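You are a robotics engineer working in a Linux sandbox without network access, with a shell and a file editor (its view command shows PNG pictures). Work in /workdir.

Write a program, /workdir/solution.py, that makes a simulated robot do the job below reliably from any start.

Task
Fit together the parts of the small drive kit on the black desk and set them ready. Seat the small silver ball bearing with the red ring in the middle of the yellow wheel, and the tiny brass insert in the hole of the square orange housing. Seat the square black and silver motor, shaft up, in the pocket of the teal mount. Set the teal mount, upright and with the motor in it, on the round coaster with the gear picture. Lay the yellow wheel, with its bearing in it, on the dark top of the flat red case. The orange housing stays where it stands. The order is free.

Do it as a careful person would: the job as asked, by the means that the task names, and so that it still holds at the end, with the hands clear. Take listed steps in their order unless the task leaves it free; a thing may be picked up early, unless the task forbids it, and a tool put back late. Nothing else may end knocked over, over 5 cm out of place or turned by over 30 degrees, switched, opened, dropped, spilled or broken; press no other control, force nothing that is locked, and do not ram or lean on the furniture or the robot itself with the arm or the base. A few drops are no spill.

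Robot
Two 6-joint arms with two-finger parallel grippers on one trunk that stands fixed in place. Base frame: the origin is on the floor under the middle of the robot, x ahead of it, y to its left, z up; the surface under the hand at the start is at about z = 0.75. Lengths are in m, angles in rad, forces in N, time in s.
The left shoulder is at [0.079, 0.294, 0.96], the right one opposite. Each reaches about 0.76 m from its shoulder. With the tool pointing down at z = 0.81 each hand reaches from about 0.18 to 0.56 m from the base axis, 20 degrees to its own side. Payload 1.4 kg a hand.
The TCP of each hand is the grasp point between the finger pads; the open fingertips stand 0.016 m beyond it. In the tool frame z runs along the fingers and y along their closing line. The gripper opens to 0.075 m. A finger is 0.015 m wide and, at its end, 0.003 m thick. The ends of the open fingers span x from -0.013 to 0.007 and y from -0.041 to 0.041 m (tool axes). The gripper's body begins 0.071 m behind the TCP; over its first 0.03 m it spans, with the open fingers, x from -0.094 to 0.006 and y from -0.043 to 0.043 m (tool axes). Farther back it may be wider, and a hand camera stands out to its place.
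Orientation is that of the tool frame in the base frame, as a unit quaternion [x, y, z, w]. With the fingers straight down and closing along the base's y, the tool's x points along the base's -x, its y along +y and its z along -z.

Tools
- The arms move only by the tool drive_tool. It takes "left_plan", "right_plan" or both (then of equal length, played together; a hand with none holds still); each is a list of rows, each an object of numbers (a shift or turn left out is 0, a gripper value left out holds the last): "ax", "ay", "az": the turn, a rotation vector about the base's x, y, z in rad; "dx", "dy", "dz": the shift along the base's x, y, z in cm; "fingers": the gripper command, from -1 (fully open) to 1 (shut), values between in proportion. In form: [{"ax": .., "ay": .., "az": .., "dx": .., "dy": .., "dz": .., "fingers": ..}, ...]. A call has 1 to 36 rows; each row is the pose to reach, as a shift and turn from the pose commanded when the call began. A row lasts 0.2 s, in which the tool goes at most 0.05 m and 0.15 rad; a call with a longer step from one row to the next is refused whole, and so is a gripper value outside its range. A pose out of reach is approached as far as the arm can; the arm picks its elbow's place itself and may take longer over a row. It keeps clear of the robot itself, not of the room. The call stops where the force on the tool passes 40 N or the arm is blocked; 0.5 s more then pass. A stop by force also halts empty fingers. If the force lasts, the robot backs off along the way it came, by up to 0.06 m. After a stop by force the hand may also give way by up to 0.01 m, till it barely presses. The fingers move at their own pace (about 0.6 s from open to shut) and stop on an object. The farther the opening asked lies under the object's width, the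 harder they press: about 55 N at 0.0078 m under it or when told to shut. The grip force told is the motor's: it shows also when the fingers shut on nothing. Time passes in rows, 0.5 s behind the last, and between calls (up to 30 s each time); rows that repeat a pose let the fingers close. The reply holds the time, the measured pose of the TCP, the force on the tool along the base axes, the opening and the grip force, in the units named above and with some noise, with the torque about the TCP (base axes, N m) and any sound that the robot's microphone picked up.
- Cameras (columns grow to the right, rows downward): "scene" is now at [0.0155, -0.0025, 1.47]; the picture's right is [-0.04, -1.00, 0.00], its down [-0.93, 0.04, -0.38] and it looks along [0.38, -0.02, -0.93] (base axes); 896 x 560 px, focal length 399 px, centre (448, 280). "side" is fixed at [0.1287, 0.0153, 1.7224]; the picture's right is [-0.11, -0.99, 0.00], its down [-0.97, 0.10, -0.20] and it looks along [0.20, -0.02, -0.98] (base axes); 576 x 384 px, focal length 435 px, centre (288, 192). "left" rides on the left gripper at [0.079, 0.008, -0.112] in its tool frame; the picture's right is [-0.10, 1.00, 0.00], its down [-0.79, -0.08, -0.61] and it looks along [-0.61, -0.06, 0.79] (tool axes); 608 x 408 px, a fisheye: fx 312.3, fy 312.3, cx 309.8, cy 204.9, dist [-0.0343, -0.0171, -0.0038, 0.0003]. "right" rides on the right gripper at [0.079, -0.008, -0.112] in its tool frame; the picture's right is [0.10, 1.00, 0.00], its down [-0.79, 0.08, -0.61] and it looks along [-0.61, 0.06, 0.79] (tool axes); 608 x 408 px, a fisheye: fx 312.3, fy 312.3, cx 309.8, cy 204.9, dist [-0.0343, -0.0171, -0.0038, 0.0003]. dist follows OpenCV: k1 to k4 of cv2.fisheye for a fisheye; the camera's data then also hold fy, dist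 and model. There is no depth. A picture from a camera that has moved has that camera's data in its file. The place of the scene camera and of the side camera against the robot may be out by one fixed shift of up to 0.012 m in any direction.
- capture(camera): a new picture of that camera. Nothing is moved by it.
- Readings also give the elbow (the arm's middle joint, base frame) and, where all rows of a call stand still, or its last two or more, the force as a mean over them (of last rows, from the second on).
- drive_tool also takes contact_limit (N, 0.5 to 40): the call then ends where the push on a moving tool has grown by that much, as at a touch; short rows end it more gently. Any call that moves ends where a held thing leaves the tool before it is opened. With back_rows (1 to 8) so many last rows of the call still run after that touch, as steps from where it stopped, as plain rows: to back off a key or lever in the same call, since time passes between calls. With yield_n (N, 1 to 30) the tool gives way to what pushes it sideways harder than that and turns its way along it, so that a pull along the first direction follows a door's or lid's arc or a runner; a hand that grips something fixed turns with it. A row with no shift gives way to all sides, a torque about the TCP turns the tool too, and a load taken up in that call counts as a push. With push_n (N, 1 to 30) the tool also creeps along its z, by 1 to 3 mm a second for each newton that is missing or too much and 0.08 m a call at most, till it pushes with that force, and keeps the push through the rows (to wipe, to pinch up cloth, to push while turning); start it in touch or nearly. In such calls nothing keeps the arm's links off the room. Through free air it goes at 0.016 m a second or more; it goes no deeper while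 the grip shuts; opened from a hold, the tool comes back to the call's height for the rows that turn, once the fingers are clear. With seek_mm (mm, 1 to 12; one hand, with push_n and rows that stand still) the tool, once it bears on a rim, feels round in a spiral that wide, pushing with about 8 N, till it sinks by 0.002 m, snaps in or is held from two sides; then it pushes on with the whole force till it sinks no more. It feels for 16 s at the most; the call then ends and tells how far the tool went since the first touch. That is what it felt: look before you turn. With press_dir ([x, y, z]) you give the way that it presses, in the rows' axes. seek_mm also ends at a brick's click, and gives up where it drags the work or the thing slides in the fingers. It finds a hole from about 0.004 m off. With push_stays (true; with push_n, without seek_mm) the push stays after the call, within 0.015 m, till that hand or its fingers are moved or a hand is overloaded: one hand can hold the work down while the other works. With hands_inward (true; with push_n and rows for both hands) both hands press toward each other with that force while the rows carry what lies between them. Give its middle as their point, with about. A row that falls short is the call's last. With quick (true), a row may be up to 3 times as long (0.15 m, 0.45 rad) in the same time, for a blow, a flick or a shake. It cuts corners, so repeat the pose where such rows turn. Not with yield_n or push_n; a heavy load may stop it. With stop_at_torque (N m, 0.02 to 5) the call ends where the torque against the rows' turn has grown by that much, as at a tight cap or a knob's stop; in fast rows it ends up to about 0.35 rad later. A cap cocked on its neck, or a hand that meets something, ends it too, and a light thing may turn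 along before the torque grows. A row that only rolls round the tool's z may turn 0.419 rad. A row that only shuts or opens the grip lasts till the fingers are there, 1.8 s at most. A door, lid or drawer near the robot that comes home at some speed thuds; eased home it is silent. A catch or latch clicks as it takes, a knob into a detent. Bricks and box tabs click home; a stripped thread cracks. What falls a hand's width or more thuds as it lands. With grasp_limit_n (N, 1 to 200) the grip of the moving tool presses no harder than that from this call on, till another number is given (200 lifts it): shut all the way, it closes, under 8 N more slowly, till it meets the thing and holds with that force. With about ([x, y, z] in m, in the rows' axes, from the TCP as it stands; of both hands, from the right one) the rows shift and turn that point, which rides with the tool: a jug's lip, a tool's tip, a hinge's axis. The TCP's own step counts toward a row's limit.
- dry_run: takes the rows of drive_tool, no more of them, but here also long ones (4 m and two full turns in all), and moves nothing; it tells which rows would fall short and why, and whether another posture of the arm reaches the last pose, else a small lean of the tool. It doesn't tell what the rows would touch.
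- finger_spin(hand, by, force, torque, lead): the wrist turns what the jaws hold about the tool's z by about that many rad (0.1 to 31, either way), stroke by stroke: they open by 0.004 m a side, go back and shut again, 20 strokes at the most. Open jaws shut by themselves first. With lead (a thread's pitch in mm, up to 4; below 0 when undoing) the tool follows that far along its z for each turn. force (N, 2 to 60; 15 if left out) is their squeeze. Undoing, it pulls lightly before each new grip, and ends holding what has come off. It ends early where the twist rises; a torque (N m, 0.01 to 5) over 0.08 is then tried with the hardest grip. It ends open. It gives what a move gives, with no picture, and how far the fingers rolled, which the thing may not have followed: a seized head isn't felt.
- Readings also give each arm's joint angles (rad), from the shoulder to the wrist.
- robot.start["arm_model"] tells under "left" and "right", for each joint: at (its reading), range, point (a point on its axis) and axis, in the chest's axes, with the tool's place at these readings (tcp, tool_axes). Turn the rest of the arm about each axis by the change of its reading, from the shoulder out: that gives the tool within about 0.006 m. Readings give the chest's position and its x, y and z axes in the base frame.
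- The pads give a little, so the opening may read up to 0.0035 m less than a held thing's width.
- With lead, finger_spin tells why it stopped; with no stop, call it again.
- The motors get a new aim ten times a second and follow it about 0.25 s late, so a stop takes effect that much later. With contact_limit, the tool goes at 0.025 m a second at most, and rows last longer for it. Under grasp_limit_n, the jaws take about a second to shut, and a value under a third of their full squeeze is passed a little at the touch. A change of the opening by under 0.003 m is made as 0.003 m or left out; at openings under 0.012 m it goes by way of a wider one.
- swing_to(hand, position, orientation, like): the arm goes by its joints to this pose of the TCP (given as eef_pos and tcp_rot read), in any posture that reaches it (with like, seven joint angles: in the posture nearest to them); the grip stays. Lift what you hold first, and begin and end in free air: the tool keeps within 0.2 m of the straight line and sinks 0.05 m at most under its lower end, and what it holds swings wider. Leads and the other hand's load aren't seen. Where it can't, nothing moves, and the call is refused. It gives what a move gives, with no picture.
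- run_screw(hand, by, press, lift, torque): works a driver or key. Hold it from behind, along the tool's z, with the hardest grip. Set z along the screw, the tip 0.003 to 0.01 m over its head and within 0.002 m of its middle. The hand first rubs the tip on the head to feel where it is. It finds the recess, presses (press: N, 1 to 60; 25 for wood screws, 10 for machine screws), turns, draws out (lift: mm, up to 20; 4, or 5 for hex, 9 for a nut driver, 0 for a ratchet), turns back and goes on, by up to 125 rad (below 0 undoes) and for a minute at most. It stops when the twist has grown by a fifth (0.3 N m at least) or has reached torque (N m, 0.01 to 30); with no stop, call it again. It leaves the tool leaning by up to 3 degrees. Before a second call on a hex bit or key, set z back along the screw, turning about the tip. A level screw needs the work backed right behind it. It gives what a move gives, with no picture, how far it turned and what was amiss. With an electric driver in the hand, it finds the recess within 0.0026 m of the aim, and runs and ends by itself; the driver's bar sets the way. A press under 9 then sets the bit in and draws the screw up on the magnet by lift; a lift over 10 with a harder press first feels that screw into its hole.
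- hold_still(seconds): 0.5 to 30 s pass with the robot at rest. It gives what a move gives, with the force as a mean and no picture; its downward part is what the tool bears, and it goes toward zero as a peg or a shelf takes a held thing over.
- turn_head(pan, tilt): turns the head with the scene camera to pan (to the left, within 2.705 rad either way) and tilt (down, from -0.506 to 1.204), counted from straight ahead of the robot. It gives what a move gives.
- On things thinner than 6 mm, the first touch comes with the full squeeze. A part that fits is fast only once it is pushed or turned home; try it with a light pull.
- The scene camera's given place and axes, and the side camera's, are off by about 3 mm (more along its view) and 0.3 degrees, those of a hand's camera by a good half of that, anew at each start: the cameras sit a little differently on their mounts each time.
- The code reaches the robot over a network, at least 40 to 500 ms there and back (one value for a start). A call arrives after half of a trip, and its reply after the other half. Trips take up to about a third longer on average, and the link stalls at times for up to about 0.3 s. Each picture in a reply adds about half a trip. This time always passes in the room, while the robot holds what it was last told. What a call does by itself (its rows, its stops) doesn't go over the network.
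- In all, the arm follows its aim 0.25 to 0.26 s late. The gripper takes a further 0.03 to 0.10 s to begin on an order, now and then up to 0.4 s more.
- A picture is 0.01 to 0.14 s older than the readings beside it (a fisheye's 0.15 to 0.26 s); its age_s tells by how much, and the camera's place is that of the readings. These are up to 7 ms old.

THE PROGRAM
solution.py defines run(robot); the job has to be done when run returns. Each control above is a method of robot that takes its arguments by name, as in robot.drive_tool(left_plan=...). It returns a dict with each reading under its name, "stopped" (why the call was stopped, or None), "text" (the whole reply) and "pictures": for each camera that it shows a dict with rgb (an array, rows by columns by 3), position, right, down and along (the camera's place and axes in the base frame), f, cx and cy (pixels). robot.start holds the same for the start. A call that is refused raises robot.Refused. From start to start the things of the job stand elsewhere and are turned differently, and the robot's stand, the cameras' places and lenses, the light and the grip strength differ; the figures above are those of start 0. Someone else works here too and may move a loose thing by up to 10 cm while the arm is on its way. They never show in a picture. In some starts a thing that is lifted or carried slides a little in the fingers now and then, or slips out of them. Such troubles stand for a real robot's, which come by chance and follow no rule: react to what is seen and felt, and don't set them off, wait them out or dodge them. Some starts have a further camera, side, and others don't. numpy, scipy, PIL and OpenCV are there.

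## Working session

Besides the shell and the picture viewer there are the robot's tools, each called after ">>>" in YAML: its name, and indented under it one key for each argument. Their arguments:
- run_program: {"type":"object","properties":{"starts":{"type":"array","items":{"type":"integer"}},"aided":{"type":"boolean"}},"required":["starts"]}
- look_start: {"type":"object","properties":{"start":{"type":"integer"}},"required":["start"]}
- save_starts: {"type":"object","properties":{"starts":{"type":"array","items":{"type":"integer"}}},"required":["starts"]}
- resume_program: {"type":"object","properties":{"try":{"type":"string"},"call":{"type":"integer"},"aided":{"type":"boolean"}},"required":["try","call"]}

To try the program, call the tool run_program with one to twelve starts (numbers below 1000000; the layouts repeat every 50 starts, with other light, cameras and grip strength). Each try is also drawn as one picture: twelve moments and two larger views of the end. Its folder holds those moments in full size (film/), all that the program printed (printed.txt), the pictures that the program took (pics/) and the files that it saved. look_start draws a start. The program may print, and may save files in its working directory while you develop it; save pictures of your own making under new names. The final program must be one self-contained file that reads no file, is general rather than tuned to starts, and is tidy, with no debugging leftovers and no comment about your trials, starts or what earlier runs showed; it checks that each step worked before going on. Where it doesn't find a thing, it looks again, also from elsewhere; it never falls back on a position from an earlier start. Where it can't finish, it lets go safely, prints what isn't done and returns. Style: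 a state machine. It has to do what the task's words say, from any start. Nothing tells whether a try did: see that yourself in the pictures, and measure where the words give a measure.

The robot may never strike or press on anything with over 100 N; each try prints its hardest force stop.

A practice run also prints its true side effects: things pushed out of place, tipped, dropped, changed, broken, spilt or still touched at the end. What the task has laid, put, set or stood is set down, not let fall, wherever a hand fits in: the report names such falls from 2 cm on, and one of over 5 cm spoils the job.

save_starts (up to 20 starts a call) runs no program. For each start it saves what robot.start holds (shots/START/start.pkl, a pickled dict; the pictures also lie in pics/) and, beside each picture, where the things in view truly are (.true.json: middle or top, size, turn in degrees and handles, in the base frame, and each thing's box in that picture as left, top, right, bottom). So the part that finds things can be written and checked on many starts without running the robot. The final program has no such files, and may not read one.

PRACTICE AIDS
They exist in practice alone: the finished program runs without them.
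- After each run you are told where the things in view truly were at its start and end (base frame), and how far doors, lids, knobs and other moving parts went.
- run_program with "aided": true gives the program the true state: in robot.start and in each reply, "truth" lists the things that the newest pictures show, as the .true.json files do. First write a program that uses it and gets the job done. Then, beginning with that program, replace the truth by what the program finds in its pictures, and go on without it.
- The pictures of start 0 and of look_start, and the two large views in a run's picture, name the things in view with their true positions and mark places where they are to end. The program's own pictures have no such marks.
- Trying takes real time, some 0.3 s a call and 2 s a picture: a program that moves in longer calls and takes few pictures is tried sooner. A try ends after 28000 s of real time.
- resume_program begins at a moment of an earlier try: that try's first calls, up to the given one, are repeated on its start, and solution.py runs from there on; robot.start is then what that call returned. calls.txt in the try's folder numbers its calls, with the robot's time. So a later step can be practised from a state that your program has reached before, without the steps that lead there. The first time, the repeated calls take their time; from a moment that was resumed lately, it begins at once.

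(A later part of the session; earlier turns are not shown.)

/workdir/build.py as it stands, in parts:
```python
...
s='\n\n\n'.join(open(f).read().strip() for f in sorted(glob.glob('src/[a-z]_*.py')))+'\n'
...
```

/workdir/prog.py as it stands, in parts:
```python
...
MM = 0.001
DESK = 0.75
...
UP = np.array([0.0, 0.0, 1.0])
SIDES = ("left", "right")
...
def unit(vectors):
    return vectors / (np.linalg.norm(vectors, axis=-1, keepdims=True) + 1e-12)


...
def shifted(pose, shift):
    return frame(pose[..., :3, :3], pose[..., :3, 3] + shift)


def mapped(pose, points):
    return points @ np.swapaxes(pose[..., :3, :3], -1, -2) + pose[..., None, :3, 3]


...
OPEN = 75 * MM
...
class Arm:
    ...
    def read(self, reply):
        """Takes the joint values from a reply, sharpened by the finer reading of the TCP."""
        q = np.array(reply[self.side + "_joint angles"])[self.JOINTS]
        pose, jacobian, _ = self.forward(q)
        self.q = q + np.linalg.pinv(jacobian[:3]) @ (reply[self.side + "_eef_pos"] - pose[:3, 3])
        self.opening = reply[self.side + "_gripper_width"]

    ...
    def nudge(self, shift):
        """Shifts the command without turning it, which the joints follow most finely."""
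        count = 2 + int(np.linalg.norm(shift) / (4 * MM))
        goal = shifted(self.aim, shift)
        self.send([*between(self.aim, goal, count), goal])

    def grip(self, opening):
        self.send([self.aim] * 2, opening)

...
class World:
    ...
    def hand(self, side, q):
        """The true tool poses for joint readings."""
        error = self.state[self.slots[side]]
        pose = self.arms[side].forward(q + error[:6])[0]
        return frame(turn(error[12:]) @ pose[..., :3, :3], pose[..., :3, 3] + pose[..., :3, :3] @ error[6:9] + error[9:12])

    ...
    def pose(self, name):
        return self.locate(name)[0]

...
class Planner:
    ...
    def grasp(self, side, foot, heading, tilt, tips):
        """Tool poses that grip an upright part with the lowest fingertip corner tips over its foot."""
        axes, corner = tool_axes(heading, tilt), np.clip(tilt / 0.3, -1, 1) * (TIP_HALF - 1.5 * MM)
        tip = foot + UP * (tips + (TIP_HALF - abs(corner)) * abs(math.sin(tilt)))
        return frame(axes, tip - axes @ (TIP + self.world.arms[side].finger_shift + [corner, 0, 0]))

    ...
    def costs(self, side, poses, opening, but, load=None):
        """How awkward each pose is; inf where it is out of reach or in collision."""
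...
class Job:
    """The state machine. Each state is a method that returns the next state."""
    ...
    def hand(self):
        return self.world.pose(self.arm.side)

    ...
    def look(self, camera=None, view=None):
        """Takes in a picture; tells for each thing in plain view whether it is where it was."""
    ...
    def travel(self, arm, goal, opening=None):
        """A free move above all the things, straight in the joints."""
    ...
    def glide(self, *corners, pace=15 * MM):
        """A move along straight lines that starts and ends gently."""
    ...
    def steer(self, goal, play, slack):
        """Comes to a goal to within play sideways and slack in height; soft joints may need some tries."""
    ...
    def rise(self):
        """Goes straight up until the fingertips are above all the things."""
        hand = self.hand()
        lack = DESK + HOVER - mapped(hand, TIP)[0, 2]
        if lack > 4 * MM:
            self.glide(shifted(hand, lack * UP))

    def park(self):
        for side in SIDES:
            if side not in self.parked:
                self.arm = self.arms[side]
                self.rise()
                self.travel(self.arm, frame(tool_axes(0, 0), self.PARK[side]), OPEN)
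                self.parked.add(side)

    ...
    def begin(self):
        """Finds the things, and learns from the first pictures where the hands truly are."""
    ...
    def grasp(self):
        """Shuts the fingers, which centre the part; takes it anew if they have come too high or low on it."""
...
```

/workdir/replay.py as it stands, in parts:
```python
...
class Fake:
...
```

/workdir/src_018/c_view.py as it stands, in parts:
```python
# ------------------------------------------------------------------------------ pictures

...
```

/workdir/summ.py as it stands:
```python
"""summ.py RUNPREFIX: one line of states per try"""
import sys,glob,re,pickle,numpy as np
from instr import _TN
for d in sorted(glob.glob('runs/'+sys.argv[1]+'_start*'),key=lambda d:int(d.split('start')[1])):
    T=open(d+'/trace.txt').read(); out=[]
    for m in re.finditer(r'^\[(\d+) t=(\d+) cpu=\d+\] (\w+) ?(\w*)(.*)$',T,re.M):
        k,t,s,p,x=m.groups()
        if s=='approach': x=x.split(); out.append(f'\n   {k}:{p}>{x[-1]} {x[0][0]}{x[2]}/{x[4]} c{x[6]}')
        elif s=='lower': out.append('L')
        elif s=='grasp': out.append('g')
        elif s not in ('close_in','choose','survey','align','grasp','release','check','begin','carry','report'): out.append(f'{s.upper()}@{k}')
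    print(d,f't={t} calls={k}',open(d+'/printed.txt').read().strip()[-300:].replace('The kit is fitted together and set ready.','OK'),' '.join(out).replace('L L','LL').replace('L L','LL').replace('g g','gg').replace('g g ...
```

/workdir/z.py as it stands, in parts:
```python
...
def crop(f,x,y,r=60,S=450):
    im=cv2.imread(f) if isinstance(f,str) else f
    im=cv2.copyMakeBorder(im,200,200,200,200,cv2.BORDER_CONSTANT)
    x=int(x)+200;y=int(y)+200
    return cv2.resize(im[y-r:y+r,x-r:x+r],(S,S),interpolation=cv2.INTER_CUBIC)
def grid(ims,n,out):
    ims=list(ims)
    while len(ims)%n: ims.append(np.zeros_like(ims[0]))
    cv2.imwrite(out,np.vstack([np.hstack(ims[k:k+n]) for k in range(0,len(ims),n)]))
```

```bash
cd /workdir && timeout 100 python summ.py 019; cat tv.sh; ./tv.sh 019_start33 0 60 200
```

```text
runs/019_start27 t=281 calls=189 OK 
   4:insert>housing l0/75 c0.33 SEEK@13 
   19:insert>housing l0/75 c0.28 g L 
   55:bearing>wheel l25/0 c0.62 g L 
   92:motor>mount r0/63 c0.22 g L 
   129:wheel>case l34/-45 c0.77 g L 
   159:mount>coaster r20/321 c0.76 g L
runs/019_start28 t=316 calls=181 OK 
   4:insert>housing l15/-30 c0.45 g LL 
   49:bearing>wheel l0/-120 c0.34 g L 
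   82:motor>mount r0/88 c0.28 g L 
   120:wheel>case l34/-45 c0.76 g L 
   151:mount>coaster r34/342 c0.93 g L
runs/019_start29 t=279 calls=198 OK 
   4:insert>housing l0/-75 c0.17 g L 
   38:bearing>wheel l0/-15 c0.17 g L 
   79:motor>mount r0/337 c0.22 g L 
   118:wheel>case l34/-45 c0.77 g L 
   164:mount>coaster r0/314 c0.42 g L
runs/019_start30 t=289 calls=191 OK 
   4:insert>housing r0/60 c0.71 SEEK@6 
   11:insert>housing l0/-30 c0.15 gg L 
   53:bearing>wheel l0/-30 c0.16 gg L 
   89:motor>mount r0/2 c0.20 g L 
   124:wheel>case l34/-90 c0.81 g L 
   158:mount>coaster r0/32 c0.25 g L
runs/019_start31 t=272 calls=195 OK 
   4:insert>housing l0/-15 c0.15 g L 
   46:bearing>wheel l0/-30 c0.17 SEEK@51 
   57:bearing>wheel l0/-15 c0.17 g L 
   92:motor>mount r0/46 c0.22 g L 
   129:wheel>case l34/0 c0.77 g L 
   161:mount>coaster r0/106 c0.42 g L
runs/019_start32 t=405 calls=222 OK 
   4:insert>housing l0/-105 c0.23 g L 
   40:bearing>wheel l0/-30 c0.17 gg L 
   86:motor>mount r0/27 c0.22 g L 
   123:wheel>case l38/0 c0.83 g L 
   154:mount>coaster r25/355 c0.77 g RECOVER@175 SEEK@175 
   189:mount>coaster r25/3 c0.76 g L
runs/019_start33 t=254 calls=178 Not done: the insert is not in the housing. 
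   4:insert>housing l38/15 c1.27 g SEEK@14 
   21:insert>housing l34/0 c1.25 g SEEK@31 
   40:bearing>wheel l0/-30 c0.17 g L 
   74:motor>mount r0/12 c0.22 g L 
   116:wheel>case l0/0 c0.22 g L 
   147:mount>coaster r0/334 c0.28 g L MAKE_WAY@178
runs/019_start34 t=268 calls=195 OK 
   4:insert>housing r0/-15 c0.20 g LL 
   51:bearing>wheel l0/-30 c0.17 gg L 
   88:motor>mount r0/354 c0.22 g L 
   130:wheel>case r38/90 c0.86 g L 
   165:mount>coaster r0/69 c0.27 g L
runs/019_start35 t=320 calls=170 OK 
   4:insert>housing l0/-15 c0.15 g L 
   38:bearing>wheel l0/-15 c0.17 g L 
   71:motor>mount r0/52 c0.22 g L 
   107:wheel>case l34/0 c0.76 g L 
   139:mount>coaster r25/17 c0.70 g L
runs/019_start36 t=328 calls=222 OK 
   4:insert>housing l38/0 c0.91 SEEK@9 
   15:insert>housing l38/0 c0.86 g LL 
   64:bearing>wheel l0/30 c0.20 gg LL 
   120:motor>mount r0/303 c0.28 g L 
   158:wheel>case l34/-60 c0.83 g L 
   189:mount>coaster l0/27 c0.33 g L
runs/019_start37 t=340 calls=215 OK 
   4:insert>housing l25/0 c0.65 g L 
   41:bearing>wheel r20/45 c0.53 gg SEEK@62 
   68:bearing>wheel r20/45 c0.53 g L 
   113:motor>mount r8/65 c0.37 g L 
   150:wheel>case l38/-45 c0.88 g L 
   184:mount>coaster r30/56 c0.79 g L
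runs/019_start38 t=276 calls=196 OK 
   4:insert>housing r20/30 c0.53 g L 
   47:bearing>wheel l0/-105 c0.25 g L 
   85:motor>mount r20/348 c0.58 g L 
   125:wheel>case l34/-45 c0.78 g L 
   159:mount>coaster r30/62 c0.84 g L
#!/bin/bash
# tv.sh RUN from to : trace lines between calls
awk -v a=$2 -v b=$3 '{k=$1; gsub(/\[/,"",k); if (k ~ /^[0-9]+$/) c=k+0; if (c>=a && c<=b) print}' runs/$1/trace.txt | sed 's/ cpu=[0-9]*//; s/  */ /g' | cut -c1-${4:-190}
[0 t=0] begin 
 2 follow n14 err [-0.8 1.0 0.8] went [-53.1 280.5 14.1] F[3.8 -0.2 0.1] w 75.0
 3 follow n15 err [-0.8 -1.7 0.7] went [-60.2 -299.3 14.0] F[2.3 0.3 1.2] w 75.0
 4 scene 
 search coaster 0.88 [414.0 -28.2 750.0] true [412.0 -29.0 754.0]
 search mount 0.78 [349.6 -147.5 750.0] true [345.0 -149.0 762.0]
 search mount 0.03 [487.7 26.1 758.0] true [345.0 -149.0 762.0]
 search wheel 0.89 [288.0 156.0 750.0] true [286.0 154.0 758.0]
 search housing 0.86 [270.1 74.1 750.0] true [267.0 74.0 762.0]
 search case 0.86 [503.8 133.9 750.0] true [502.0 131.0 760.0]
 search motor 0.90 [452.6 -138.4 750.0] true [448.0 -139.0 780.0]
 search bearing 0.76 [404.0 120.0 750.0] true [402.0 119.0 753.0]
 search insert 0.76 [547.5 42.9 750.0]
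 4 scene coa mou whe hou cas mot bea ins
 4 left coa mou whe hou cas mot bea ins
 4 right coa mou whe hou cas mot bea
[4 t=9] choose 
[4 t=9] approach insert left tilt 38 head 15 cost 1.27 -> housing
 5 follow n17 err [1.9 -0.7 0.2] went [302.0 -382.0 -118.3] F[-1.4 1.4 -0.5] w 75.0
 6 left cas ins | tip-p [5.6 0.7 91.8] fs [0.6 -0.8 2.9]
 7 grip [29.0] went [-0.5 -1.0 0.1] F[-2.1 2.2 0.9] w 29.0
 8 follow n6 err [0.2 -0.3 0.5] went [-1.4 -0.8 -48.8] F[-0.3 0.8 1.4] w 29.0
 9 left cas ins | tip-p [3.4 -0.2 43.8] fs [0.6 -0.8 2.9]
 10 follow n4 err [-0.7 -0.0 0.7] went [-0.8 0.0 -23.6] F[-0.3 -0.1 1.2] w 29.0
 11 left cas ins | tip-p [2.5 0.2 20.5] fs [0.6 -0.8 2.9]
[11 t=22] close_in insert
 12 follow n3 err [-0.5 -0.2 0.1] went [0.3 -0.3 -12.7] F[0.1 1.0 2.0] w 29.0
 13 left cas | tip-p [2.4 -0.5 8.4] fs [0.6 -0.8 2.9]
[13 t=24] grasp insert
 14 grip [0.0] went [0.7 -0.8 1.4] F[-1.2 0.5 2.1] w 0.0
[14 t=25] seek insert
 15 grip [29.0] went [0.5 -0.6 -0.2] F[0.9 -0.9 1.7] w 29.0
 16 follow n8 err [-1.1 0.8 -4.6] went [-1.6 1.1 74.8] F[-0.8 0.3 -2.0] w 29.0
 17 grip [75.0] went [0.5 0.6 1.2] F[1.8 -1.1 -1.5] w 74.7
 18 left cas
 search insert 0.77 [552.8 45.7 750.0] true [551.0 43.0 754.0]
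 18 left cas ins | tip-p [-3.2 -2.1 84.0] fs [0.6 -0.8 2.7]
[18 t=30] survey insert
 19 follow n3 err [-0.7 0.3 -3.4] went [-0.7 0.3 2.1] F[0.7 -0.1 -1.8] w 74.7
 20 follow n17 err [0.9 0.5 2.7] went [-294.8 379.0 123.6] F[2.5 1.0 1.8] w 74.7
 21 scene coa mou whe hou cas mot bea ins
[21 t=37] choose insert
[21 t=37] approach insert left tilt 34 head 0 cost 1.25 -> housing
 22 follow n15 err [-0.2 0.1 1.8] went [301.4 -376.2 -111.8] F[-5.3 3.7 -0.6] w 74.7
 23 left cas ins | tip-p [3.6 0.7 97.6] fs [0.6 -0.8 2.9]
 24 grip [29.0] went [0.0 -0.2 0.1] F[-2.9 2.0 0.1] w 29.4
 25 follow n6 err [0.6 -0.1 2.1] went [0.7 -0.8 -53.4] F[1.2 0.6 1.6] w 29.4
 26 left cas ins | tip-p [5.0 0.2 44.4] fs [0.6 -0.8 2.9]
 27 follow n4 err [-0.2 -0.3 0.7] went [-1.7 -0.6 -24.5] F[-0.6 1.6 1.3] w 29.4
 28 left cas ins | tip-p [3.7 -0.0 19.9] fs [0.6 -0.8 2.9]
[28 t=48] close_in insert
 29 follow n3 err [0.1 -0.4 0.4] went [-0.2 -0.4 -12.1] F[0.1 1.7 0.8] w 29.4
 30 left cas ins | tip-p [3.3 -0.6 7.7] fs [0.6 -0.8 2.9]
[30 t=50] grasp insert
 31 grip [0.0] went [0.3 -0.3 0.1] F[-1.2 1.3 2.0] w 0.0
[31 t=51] seek insert
 32 grip [29.0] went [-1.5 1.0 -1.8] F[-3.6 2.5 1.3] w 29.0
 33 follow n8 err [-0.4 0.3 -5.0] went [-0.9 0.6 77.8] F[0.3 -0.2 -1.6] w 29.0
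 34 grip [75.0] went [0.2 0.1 0.4] F[1.9 -0.9 -1.9] w 74.7
 35 left cas
 search insert 0.35 [643.4 -20.4 750.0] true [645.0 -25.0 755.0]
 36 follow n3 err [-0.5 -0.2 -1.2] went [-0.5 -0.2 4.5] F[-3.7 3.8 -1.2] w 74.7
 37 follow n16 err [-1.5 1.6 -0.9] went [-90.6 -2.3 0.7] F[0.7 -0.1 -1.5] w 74.7
 38 left coa mou cas
 search insert 0.83 [644.3 -20.3 750.0] true [645.0 -25.0 755.0]
 38 left coa mou cas ins | tip-p [-125.2 -146.4 89.6] fs [0.5 -0.8 2.8]
[38 t=62] survey insert
 39 follow n15 err [1.9 -0.7 2.4] went [-207.1 376.2 118.2] F[1.8 0.7 1.0] w 74.7
 40 scene coa mou whe hou cas mot bea ins
[40 t=67] choose insert
[40 t=67] approach bearing left tilt 0 head -30 cost 0.17 -> wheel
 41 follow n14 err [0.7 0.8 0.1] went [149.0 -298.0 -118.0] F[-4.6 2.9 0.6] w 74.7
 42 left coa mou hou cas bea | tip-p [1.1 1.4 94.0] fs [0.5 -0.8 2.8]
 43 grip [42.0] went [0.3 -0.1 -0.0] F[-2.8 1.8 0.2] w 41.9
 44 follow n6 err [-0.2 -0.4 1.0] went [-2.0 -1.0 -55.7] F[1.1 0.3 2.0] w 41.9
 45 left coa mou hou cas mot bea | tip-p [0.1 -0.1 38.5] fs [0.5 -0.8 2.8]
 46 follow n4 err [0.2 -0.3 0.9] went [0.3 -0.3 -23.5] F[-1.1 1.1 1.5] w 41.9
 47 left coa mou hou cas mot bea | tip-p [0.4 -0.3 14.8] fs [0.5 -0.8 2.8]
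[47 t=77] close_in bearing
 48 follow n3 err [0.1 -0.5 0.6] went [0.0 -0.1 -10.2] F[0.1 0.0 2.8] w 41.9
 49 left coa mou hou cas mot bea | tip-p [0.5 -0.5 4.6] fs [0.5 -0.8 2.8]
[49 t=79] grasp bearing
 50 grip [0.0] went [-0.2 0.2 -0.5] F[-0.1 0.4 2.2] w 20.2
 51 left coa mou cas mot bea | p-h [117.9 28.2 -0.0] lean [0.1 0.1] in [1.7 -0.0 20.1] w 20.2 TRUE [118.0 27.7 0.5]
 52 follow n5 err [-1.0 0.8 -2.1] went [-1.1 0.8 11.8] F[0.1 0.6 -3.3] w 20.2
[52 t=82] carry bearing
 53 left coa mou hou cas mot bea | p-h [116.9 28.4 10.9] lean [0.6 0.0] in [1.7 -0.0 20.1] w 20.2 TRUE [117.1 27.1 10.5]
 54 scene coa mou whe hou mot ins
 55 follow n4 err [-1.3 0.2 -2.4] went [-1.4 0.3 16.6] F[-0.3 0.5 -2.4] w 20.2
 56 follow n11 err [0.8 -0.3 2.4] went [-114.5 34.0 3.5] F[3.2 -1.1 -0.9] w 20.2
[56 t=87] align bearing
 57 left mou whe hou bea | p-h [-0.5 1.0 31.5] lean [-0.0 0.3] in [1.7 -0.0 20.0] w 20.2 TRUE [-0.5 0.9 31.5]
 58 follow n3 err [-2.1 1.0 -0.7] went [-2.1 -0.1 -10.6] F[-0.5 0.6 0.7] w 20.2
 59 left mou whe hou bea | p-h [-2.0 -0.2 21.7] lean [0.3 -0.3] in [1.8 -0.0 20.1] w 20.2 TRUE [-2.2 -0.1 21.5]
 60 follow n3 err [1.0 -0.2 0.2] went [2.9 -0.9 -0.4] F[-2.7 1.0 1.4] w 20.2
```

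```bash
cd /workdir && export OMP_NUM_THREADS=1 OPENBLAS_NUM_THREADS=1 && cat > crop.py <<'E'
"""crop.py RUN k,k.. cx cy r : raw crops"""
import sys; from replay import *; from z import *
F=Fake('runs/'+sys.argv[1]); ims=[]; cx,cy,r=map(int,sys.argv[3:6])
for k in map(int,sys.argv[2].split(',')):
    for c,p in F.un(F.log[k][2])['pictures'].items():
        im=crop(np.ascontiguousarray(p['rgb'][...,::-1]),cx,cy,r,440); im=np.clip(255*(im/255.)**.7,0,255).astype(np.uint8); cv2.putText(im,f'{k}',(4,18),0,.6,(255,255,255),1); ims.append(im)
grid(ims,min(4,len(ims)),'v/a.png')
E
timeout 100 python crop.py 019_start33 9,11,13,18,26,28,30,38 310 170 70
```

```text
(no output)
```

View /workdir/v/a.png

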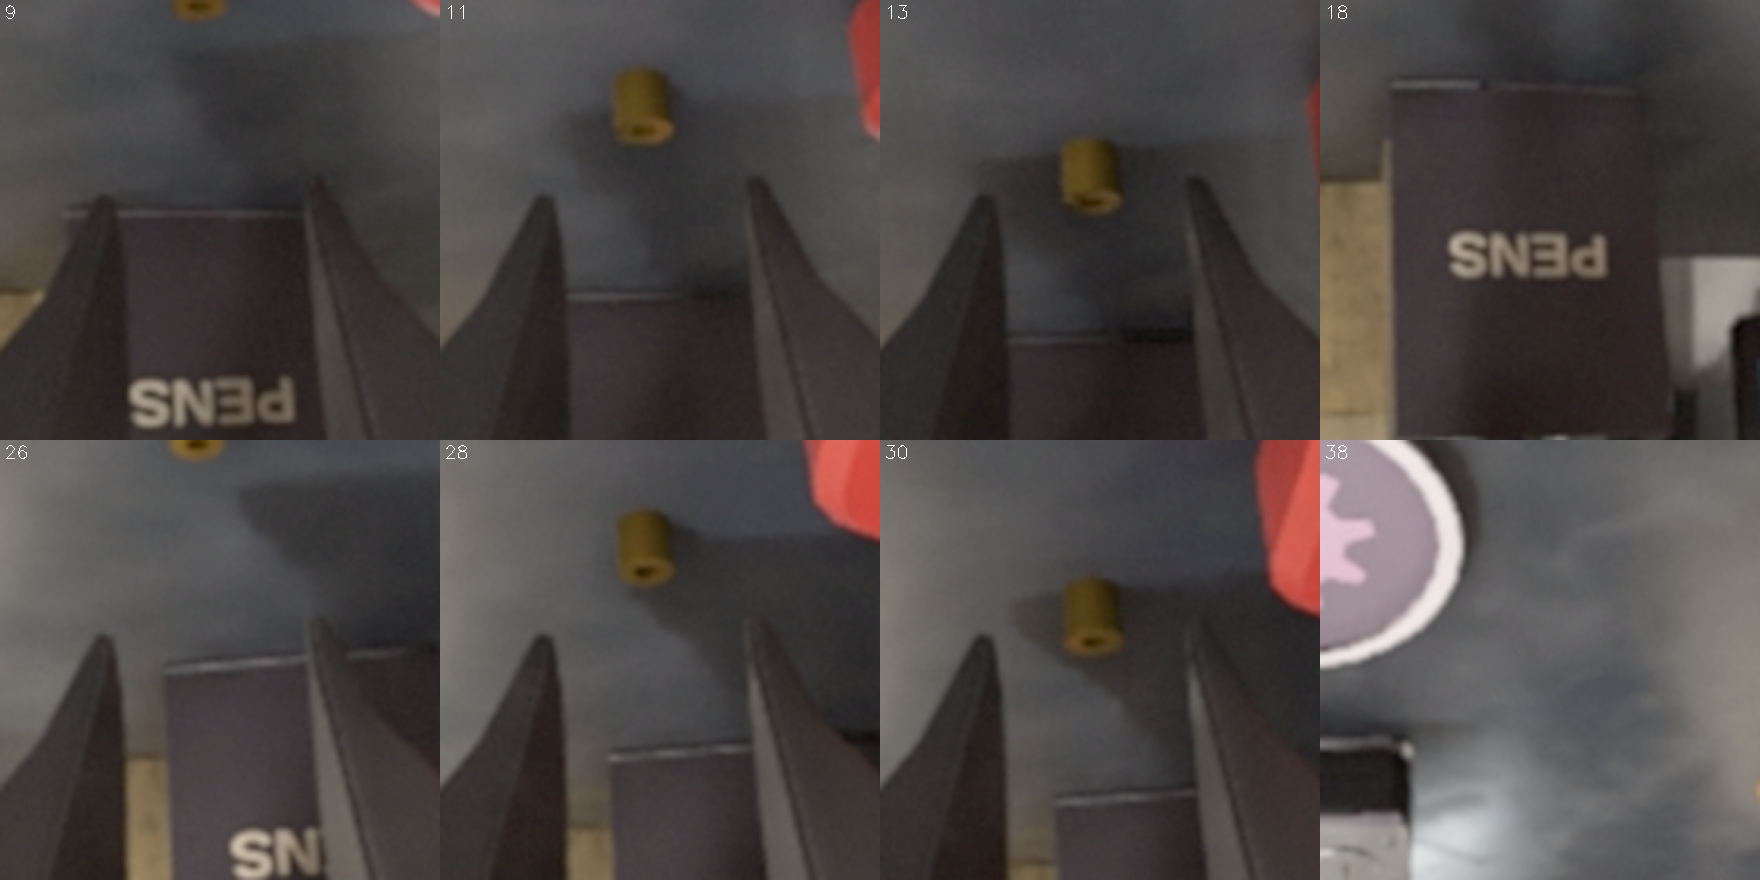

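```bash
cd /workdir && export OMP_NUM_THREADS=1 OPENBLAS_NUM_THREADS=1 && cat show.py && timeout 300 python show.py runs/019_start33 6,9,11,13,23,26,28,30 45
```

```text
"""show.py RUNDIR calls,.. [radius] [--new] [--raw]: crops round the fingertips with the fitted model"""
import sys; from replay import *; from z import *
A=[x for x in sys.argv[1:] if not x.startswith('--')]
ks=[int(x) for x in A[1].split(',')]; r=int(A[2]) if len(A)>2 else 70; ims={}
def on(M,J,F,s,v):
    if F.k in ks:
        z=1 if r==0 else 3
        im=overlay(M,J.world,v,z) if '--raw' not in sys.argv else cv2.resize(v.rgb[...,::-1].astype(np.uint8),None,fx=z,fy=z,interpolation=cv2.INTER_CUBIC)
        if r:
            c=v.project(M.mapped(J.world.pose(v.camera),M.TIP)[0] if v.camera in M.SIDES else J.world.pose(J.step.part)[:3,3])*z; im=cv2.copyMakeBorder(im,600,600,600,600,0); x,y=int(c[0])+600,int(c[1])+600
            im=cv2.resize(im[y-r*z:y+r*z,x-r*z:x+r*z],(450,450),interpolation=cv2.INTER_AREA)
        else: im=cv2.resize(im,(608,408))
        cv2.putText(im,str(F.k),(4,18),0,.6,(255,255,255),1); ims[F.k]=im
replay(A[0],-1,0,max(ks),'--new' in sys.argv,on)
grid(list(ims.values()),min(len(ims),4 if r else 3),'v/a.png')
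```

View /workdir/v/a.png

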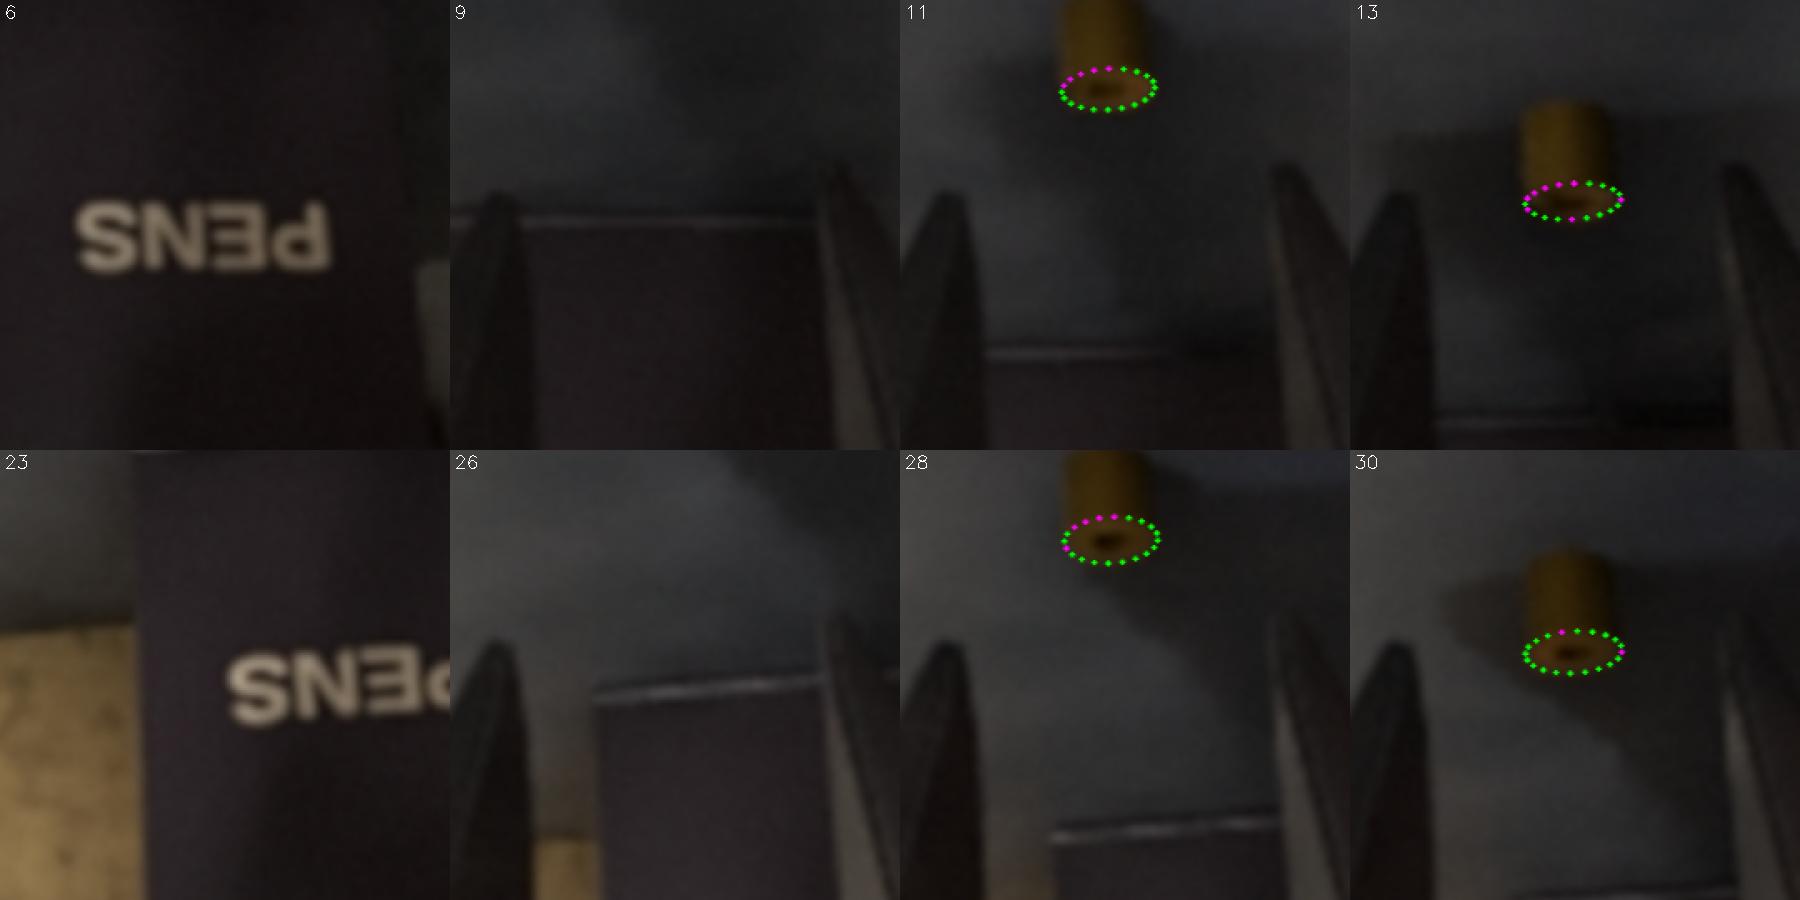

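```bash
cd /workdir && cat exp.sh build.py devtail.py instr.py; cat x4.py | head -40
```

```text
#!/bin/bash
# exp.sh FILE: solution.py = prog.py + experiment + logging tail
python build.py; cat prog.py $1 devtail.py > solution.py
import glob,sys
s='\n\n\n'.join(open(f).read().strip() for f in sorted(glob.glob('src/[a-z]_*.py')))+'\n'
open('prog.py','w').write(s)
if 'final' not in sys.argv: s+='\n\n#DEVTAIL\n'+open('instr.py').read()+open('devtail.py').read()
open('solution.py' if len(sys.argv)>1 else '/dev/null','w').write(s)
import pickle as _pk, traceback as _tb
class _Rec:
    def __init__(s, robot):
        s._r = robot; s.start = s.last = robot.start; s.Refused = robot.Refused; s.truth = {}; s.k = 0; s._log = [('start', {}, s._strip(robot.start))]
    def _strip(s, o):
        o = dict(o)
        for t in o.get('truth', []): s.truth[t['name']] = t
        if o.get('pictures'): o['pictures'] = {c: dict(p, rgb=cv2.imencode('.png', p['rgb'])[1]) for c, p in o['pictures'].items()}
        return o
    def __getattr__(s, n):
        def f(**kw):
            s.k += 1
            try: o = getattr(s._r, n)(**kw)
            except s._r.Refused as e:
                s._log.append((n, kw, {'refused': str(e)})); raise
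            if n != 'capture': s.last = o
            s._log.append((n, kw, s._strip(o))); return o
        return f
def run(robot):
    r = _Rec(robot); out = open('trace.txt', 'w')
    try:
        J = Job(r); _instrument(globals(), J, r, lambda l, t: print(t, file=out, flush=True)); J.run()
    except Exception: _tb.print_exc()
    finally: _pk.dump(r._log, open('log.pkl', 'wb'))
_TN={'wheel':'idler wheel','housing':'sensor housing','mount':'motor mount','coaster':'coaster','case':'memory card case','bearing':'ball bearing','insert':'threaded insert','motor':'stepper motor'}
def _instrument(G,J,F,say,onlook=None):
    """G: module globals; F has k, last, truth"""
    import numpy as np, types, time
    M=types.SimpleNamespace(**G); W=J.world
    fm=lambda v:'['+' '.join(f'{x:.1f}' for x in np.ravel(v))+']'
    names=list(M.Job.__dict__); states=names[names.index('begin'):names.index('report')+1]
    for n in states:
        def wrap(n,f):
            def g():
                x=f' {J.plan.side} tilt {np.degrees(J.plan.tilt):.0f} head {np.degrees(J.plan.heading):.0f} cost {J.plan.cost:.2f} -> {J.step.host}' if n=='approach' else ''
                say(0,f'[{F.k} t={F.last["clock"]:.0f} cpu={time.process_time():.0f}] {n} {J.step.part if J.step else ""}{x}')
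                return f()
            g.__name__=n
            return g
        setattr(J,n,wrap(n,getattr(J,n)))
    observe=W.observe
    def ob(view,*x,**k):
        s=observe(view,*x,**k); t=f'   {F.k} {view.camera[:5]} '+' '.join((n[:3] if ok else '!'+n[:3].upper()) for n,ok in s.items())
        kn=W.known()
        if J.step and view.camera in M.SIDES and J.step.part in kn and J.step.host in kn:
            p,h=J.step.part,J.step.host; sd=view.camera; H=W.pose(sd); tip=M.mapped(H,M.TIP+J.arms[sd].finger_shift)[0]
            Rh=M.turn(M.yaw_of(H)*M.UP)
            if W.parent[p]==sd or W.parent[p]==h:
                L=W.relative(p,sd); P=W.pose(p); t+=f' | p-h {fm((P[:3,3]-W.pose(h)[:3,3])@Rh*1000)} lean {fm(np.degrees(P[:3,2]@Rh)[:2])}'
                if M.SHAPES[p].period: t+=f' yaw {np.degrees(M.wrapped(M.yaw_of(P)-M.yaw_of(W.pose(h)),np.pi/2)):.1f}'
                if W.parent[p]==sd: t+=f' in {fm((L[:3,3]-J.arms[sd].finger_shift)*1000)} w {J.arms[sd].opening*1000:.1f}'
                else: t+=f' tip-p {fm((tip-P[:3,3])@Rh*1000)}'
                if _TN[p] in F.truth and _TN[h] in F.truth:
                    T=F.truth[_TN[p]]; t+=f' TRUE {fm((np.array(T["centre"])-[*F.truth[_TN[h]]["centre"][:2],.75+T["size"][2]/2])@Rh*1000)}'
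            else: t+=f' | tip-p {fm((tip-W.pose(p)[:3,3])@Rh*1000)} fs {fm(J.arms[sd].finger_shift*1000)}'
        say(1,t)
        if onlook: onlook(M,J,F,s,view)
        return s
    W.observe=ob
    search=W.search
    def se(view,name,*x,**k):
        r=search(view,name,*x,**k)
        if r[1] is not None:
            T=F.truth.get(_TN[name]); say(1,f'     search {name} {r[0]:.2f} {fm(r[1][:3,3]*1000)}'+(f' true {fm(np.array(T["centre"])*1000)}' if T else ''))
        return r
    W.search=se
    for arm in J.arms.values():
        def wrap(arm,name,f):
            def g(*x,**k):
                tip=lambda q:M.mapped(arm.forward(np.array(q))[0],M.TIP)[0]*1000
                p0=tip(arm.q)
                try: f(*x,**k)
                except M.Stopped as e: say(0,f'      {F.k} {name} STOPPED {e}'); raise
                t=f'n{len(x[0])} err {fm(tip(arm.q)-tip(x[0][-1]))}' if name=='follow' else fm(np.array(x[0])*(1 if name=='press' else 1000))
                say(2,f'      {F.k} {name} {t} went {fm(tip(arm.q)-p0)} F{fm(F.last.get(arm.side+"_mean force",F.last[arm.side+"_wrist_force"]))} w {arm.opening*1000:.1f}')
            return g
        for name in ('follow','nudge','grip'):
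            setattr(arm,name,wrap(arm,name,getattr(arm,name)))
def run(robot):
    import pickle
    J=Job(robot); out=[]
    J.park()
    for side,x,y,hd,tl in (('left',.40,.08,-.5,0),('right',.52,-.1,.3,.35)):
        J.park(); J.arm=arm=J.arms[side]
        P=frame(tool_axes(hd,tl),(x,y,DESK+.10)); J.travel(arm,shifted(P,.03*UP),.02)
        d=np.array([x-.06,y-(.3 if side=='left' else -.3),0]); d/=np.linalg.norm(d); R=np.array([d,np.cross(UP,d),UP])
        for var in 'PQR':
            for r,t in [(0,0)]*5+[(.3*k,0) for k in range(1,7)]+[(0,.3*k) for k in range(1,7)]:
                G=shifted(P,np.array([r,t,0])@R*MM)
                q0=arm.inverse(G,start=arm.q)[0]; q1=arm.inverse(shifted(G,12*MM*UP),start=arm.q)[0]
                sg=np.where(np.abs(q0-q1)>.003,np.sign(q0-q1),1); q1=q0-sg*np.maximum(np.abs(q0-q1),.008)
                up=arm.forward(q1-sg*arm.FRICTION)[0]
                n={'P':4,'Q':4,'R':1}[var]
                qs=[q1+(q0-q1)*k/n+sg*arm.FRICTION for k in range(1,n+1)]
                if var=='Q': qs=qs+[qs[-1]-[0,0,0,0,0,sg[5]*.03],qs[-1]]
                qs=qs+[qs[-1]]
                arm.send([up,up,up,*arm.forward(np.array(qs))[0]])
                out.append((side,var,r,t,-J.error(P)@R.T*1000,(arm.q-q0)*1000))
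    pickle.dump(out,open('x4.pkl','wb'))
```

```bash
cd /workdir && cat > x5.py <<'E'
def _exp(J):
    W,Pl=J.world,J.planner
    J.begin(); Pl.back=.56
    for side in SIDES:
      for tilt in np.radians([0,20,38,-20,30,10]):
        if side!=J.arm.side: J.park()
        J.arm=arm=J.arms[side]
        spots=np.array([(x,y,DESK) for x in np.arange(.3,.5,.015) for y in np.arange(-.12,.2,.015)]); best=(9,None)
        for hd in np.radians([-60,-30,0,30,60]):
            poses=Pl.grasp(side,spots,hd,tilt,4*MM)
            c=np.maximum(Pl.costs(side,poses,.02,()),Pl.costs(side,shifted(poses,.04*UP),.02,()))
            for n in ('coaster','wheel','bearing','housing','mount'):
                loc=mapped(np.linalg.inv(poses@arm.mount),W.pose(n)[None,:3,3])[:,0]
                c=c-.15*((unit(loc)[:,2]>.72)&(loc[:,1]<0.02)&(np.linalg.norm(loc,axis=1)<.2))
            if c.min()<best[0]: best=(c.min(),poses[c.argmin()])
        if best[1] is None: continue
        G=best[1]; J.rise(); J.travel(arm,shifted(G,.085*UP),OPEN); J.look(); arm.grip(.009)
        for h in (.035,.012): J.steer(shifted(G,h*UP),.004,.003); J.look()
        J.steer(G,.004,.001); s=J.look(); rec=[]
        for k in range(7):
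            arm.nudge(-2.5*MM*UP); z0=J.hand()[2,3]; J.look(); H=J.hand()
            rec.append(f"{(mapped(H,arm.finger_shift)[0,2]-DESK)*1000:.1f}({(H[2,3]-z0)*1000:.1f})")
        t=math.asin(-H[2,0]); print(side,f'tilt {np.degrees(t):.1f} model {16*math.cos(t)+max(7*math.sin(t),-4*math.sin(t)):.1f}',' '.join(rec),[n[:3] for n in s if s[n]])
        J.glide(shifted(J.hand(),.02*UP))
    J.park()
Job.run=_exp
E
python build.py; (cat prog.py x5.py; echo; echo "#DEVTAIL"; cat instr.py devtail.py) > solution.py; python -c "import ast;ast.parse(open('solution.py').read())"
```

```text
(no output)
```

>>> run_program:
  starts: [33]
  aided: true

```text
start 33: the program ran to its end; ended at 338 s after 313 calls; force stops 0; side effects: none; picture: runs/020_start33/film.png
truly, at the start (base frame, m): ball bearing middle [0.402, 0.119, 0.753], turned 100.0 degrees; idler wheel middle [0.286, 0.154, 0.758], turned 136.0 degrees; sensor housing middle [0.267, 0.074, 0.762], turned 38.0 degrees; stepper motor middle [0.448, -0.139, 0.78], turned -79.0 degrees; motor mount middle [0.345, -0.149, 0.762], turned 154.0 degrees; coaster middle [0.412, -0.029, 0.754], turned 88.0 degrees; memory card case middle [0.502, 0.131, 0.76], turned 84.0 degrees; moon lamp power button middle [0.638, -0.162, 0.806], slid to -0.0 (shut 0.0, open 0.002); mouse mat middle [0.432, 0.42, 0.751], turned -48.0 degrees; moon lamp middle [0.685, -0.135, 0.893], turned -60.0 degrees; marker pen middle [0.678, 0.077, 0.845], turned 0.0 degrees; marker pen middle [0.678, 0.043, 0.835], turned 0.0 degrees; computer mouse middle [0.47, 0.46, 0.771], turned -40.0 degrees; marker pen middle [0.712, 0.077, 0.85], turned 0.0 degrees; pen cup middle [0.695, 0.06, 0.802], turned 0.0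 degrees; marker pen middle [0.712, 0.043, 0.84], turned 0.0 degrees
truly, at the end (base frame, m): ball bearing middle [0.402, 0.119, 0.753], turned 100.0 degrees; idler wheel middle [0.286, 0.154, 0.758], turned 136.0 degrees; sensor housing middle [0.267, 0.074, 0.762], turned 38.0 degrees; stepper motor middle [0.448, -0.139, 0.78], turned -79.0 degrees; motor mount middle [0.345, -0.149, 0.762], turned 154.0 degrees; coaster middle [0.412, -0.029, 0.754], turned 88.0 degrees; memory card case middle [0.502, 0.131, 0.76], turned 84.0 degrees; mouse mat middle [0.432, 0.42, 0.751], turned -48.0 degrees; computer mouse middle [0.47, 0.46, 0.771], turned -40.0 degrees; small printer print head middle [0.51, -0.505, 0.778], slid to 0.0 (shut -0.135, open 0.005); keyboard enter key middle [0.242, 0.708, 0.772], slid to -0.0 (shut 0.0, open 0.002); small printer arm middle [0.531, -0.51, 0.777], slid to -0.0003 (shut -0.112, open 0.08); wide monitor power button middle [0.597, 0.571, 0.924], slid to -0.0 (shut 0.0, open 0.002); keyboard escape key middle [0.268, 0.738, 0.772], slid to -0.0 (shut 0.0, open 0.002); round sign middle [0.45, -0.435, 0.626], turned -90.0 degrees; keyboard middle [0.172, 0.76, 0.762], turned -41.0 degrees
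truly, parts that move: moon lamp power button slides from 0 (shut) to 2 (open) mm: -0 at the start, -0 to -0 on the way, -0 at the end; keyboard enter key slides from 0 (shut) to 2 (open) mm: -0 at the start, -0 to -0 on the way, -0 at the end; keyboard escape key slides from 0 (shut) to 2 (open) mm: -0 at the start, -0 to -0 on the way, -0 at the end; wide monitor power button slides from 0 (shut) to 2 (open) mm: -0 at the start, -0 to -0 on the way, -0 at the end; small printer print head slides from -135 (shut) to 5 (open) mm: 0 at the start, 0 to 0 on the way, 0 at the end; small printer arm slides from -112 (shut) to 80 (open) mm: -0.3 at the start, -0.3 to -0.3 on the way, -0.3 at the end; small printer bed slides from -10 (shut) to 120 (open) mm: -0 at the start, -0 to -0 on the way, -0 at the end; upright monitor power button slides from 0 (shut) to 2 (open) mm: -0 at the start, -0 to -0 on the way, -0 at the end
left tilt -0.2 model 16.0 17.8(0.1) 15.4(-0.1) 15.3(-0.0) 15.2(0.1) 15.1(0.1) 15.0(0.3) 15.0(0.2) ['mou', 'whe', 'hou', 'cas']
left tilt 20.1 model 17.4 19.3(0.2) 18.0(-0.1) 17.0(-0.1) 17.0(0.1) 17.0(0.1) 16.9(0.2) 16.9(0.4) ['coa', 'whe', 'hou', 'cas', 'bea']
left tilt 38.5 model 16.9 17.9(-0.0) 16.3(0.1) 16.2(0.1) 16.2(0.2) 16.1(0.4) 16.1(0.2) 16.0(0.3) ['coa', 'whe', 'hou', 'bea']
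left tilt -19.7 model 16.4 18.4(0.1) 16.8(-0.1) 16.7(0.1) 16.7(0.1) 16.7(0.1) 16.6(0.2) 16.6(0.1) ['mou', 'whe', 'hou', 'cas', 'bea']
left tilt 30.2 model 17.3 19.2(-0.2) 16.8(0.1) 16.7(0.2) 16.7(0.2) 16.7(0.2) 16.7(0.3) 16.7(0.2) ['coa', 'mou', 'whe', 'hou', 'cas', 'bea']
left tilt 9.9 model 17.0 17.7(-0.1) 16.5(0.2) 16.5(0.2) 16.5(0.1) 16.4(0.1) 16.5(0.0) 16.4(0.2) ['coa', 'whe', 'hou', 'cas']
right tilt -0.1 model 16.0 18.6(0.1) 15.8(0.0) 15.7(0.1) 15.7(0.1) 15.7(0.1) 15.7(0.1) 15.7(0.2) ['coa', 'whe', 'hou']
right tilt 20.2 model 17.4 20.5(-0.3) 17.9(0.2) 16.9(0.2) 16.9(-0.1) 16.9(0.1) 16.9(0.2) 16.9(0.1) ['whe', 'hou', 'cas', 'bea', 'ins']
right tilt 38.1 model 16.9 18.1(-0.1) 16.7(-0.0) 16.4(0.0) 16.4(0.2) 16.4(0.3) 16.4(0.3) 16.4(-0.1) ['whe', 'hou', 'cas', 'bea']
right tilt -21.4 model 16.4 17.1(-0.2) 17.0(0.1) 17.0(0.0) 16.9(0.1) 16.8(0.2) 16.9(0.2) 16.9(0.1) ['mou', 'whe', 'hou', 'cas', 'bea']
right tilt 29.9 model 17.4 18.3(-0.1) 16.6(0.3) 16.6(0.1) 16.6(0.2) 16.6(0.1) 16.7(0.1) 16.7(0.1) ['whe', 'hou', 'cas', 'bea', 'ins']
right tilt 10.0 model 17.0 19.2(-0.2) 17.4(0.1) 16.4(-0.0) 16.4(0.1) 16.4(0.2) 16.4(0.1) 16.4(0.1) ['coa', 'whe', 'hou', 'cas', 'bea', 'ins']
```

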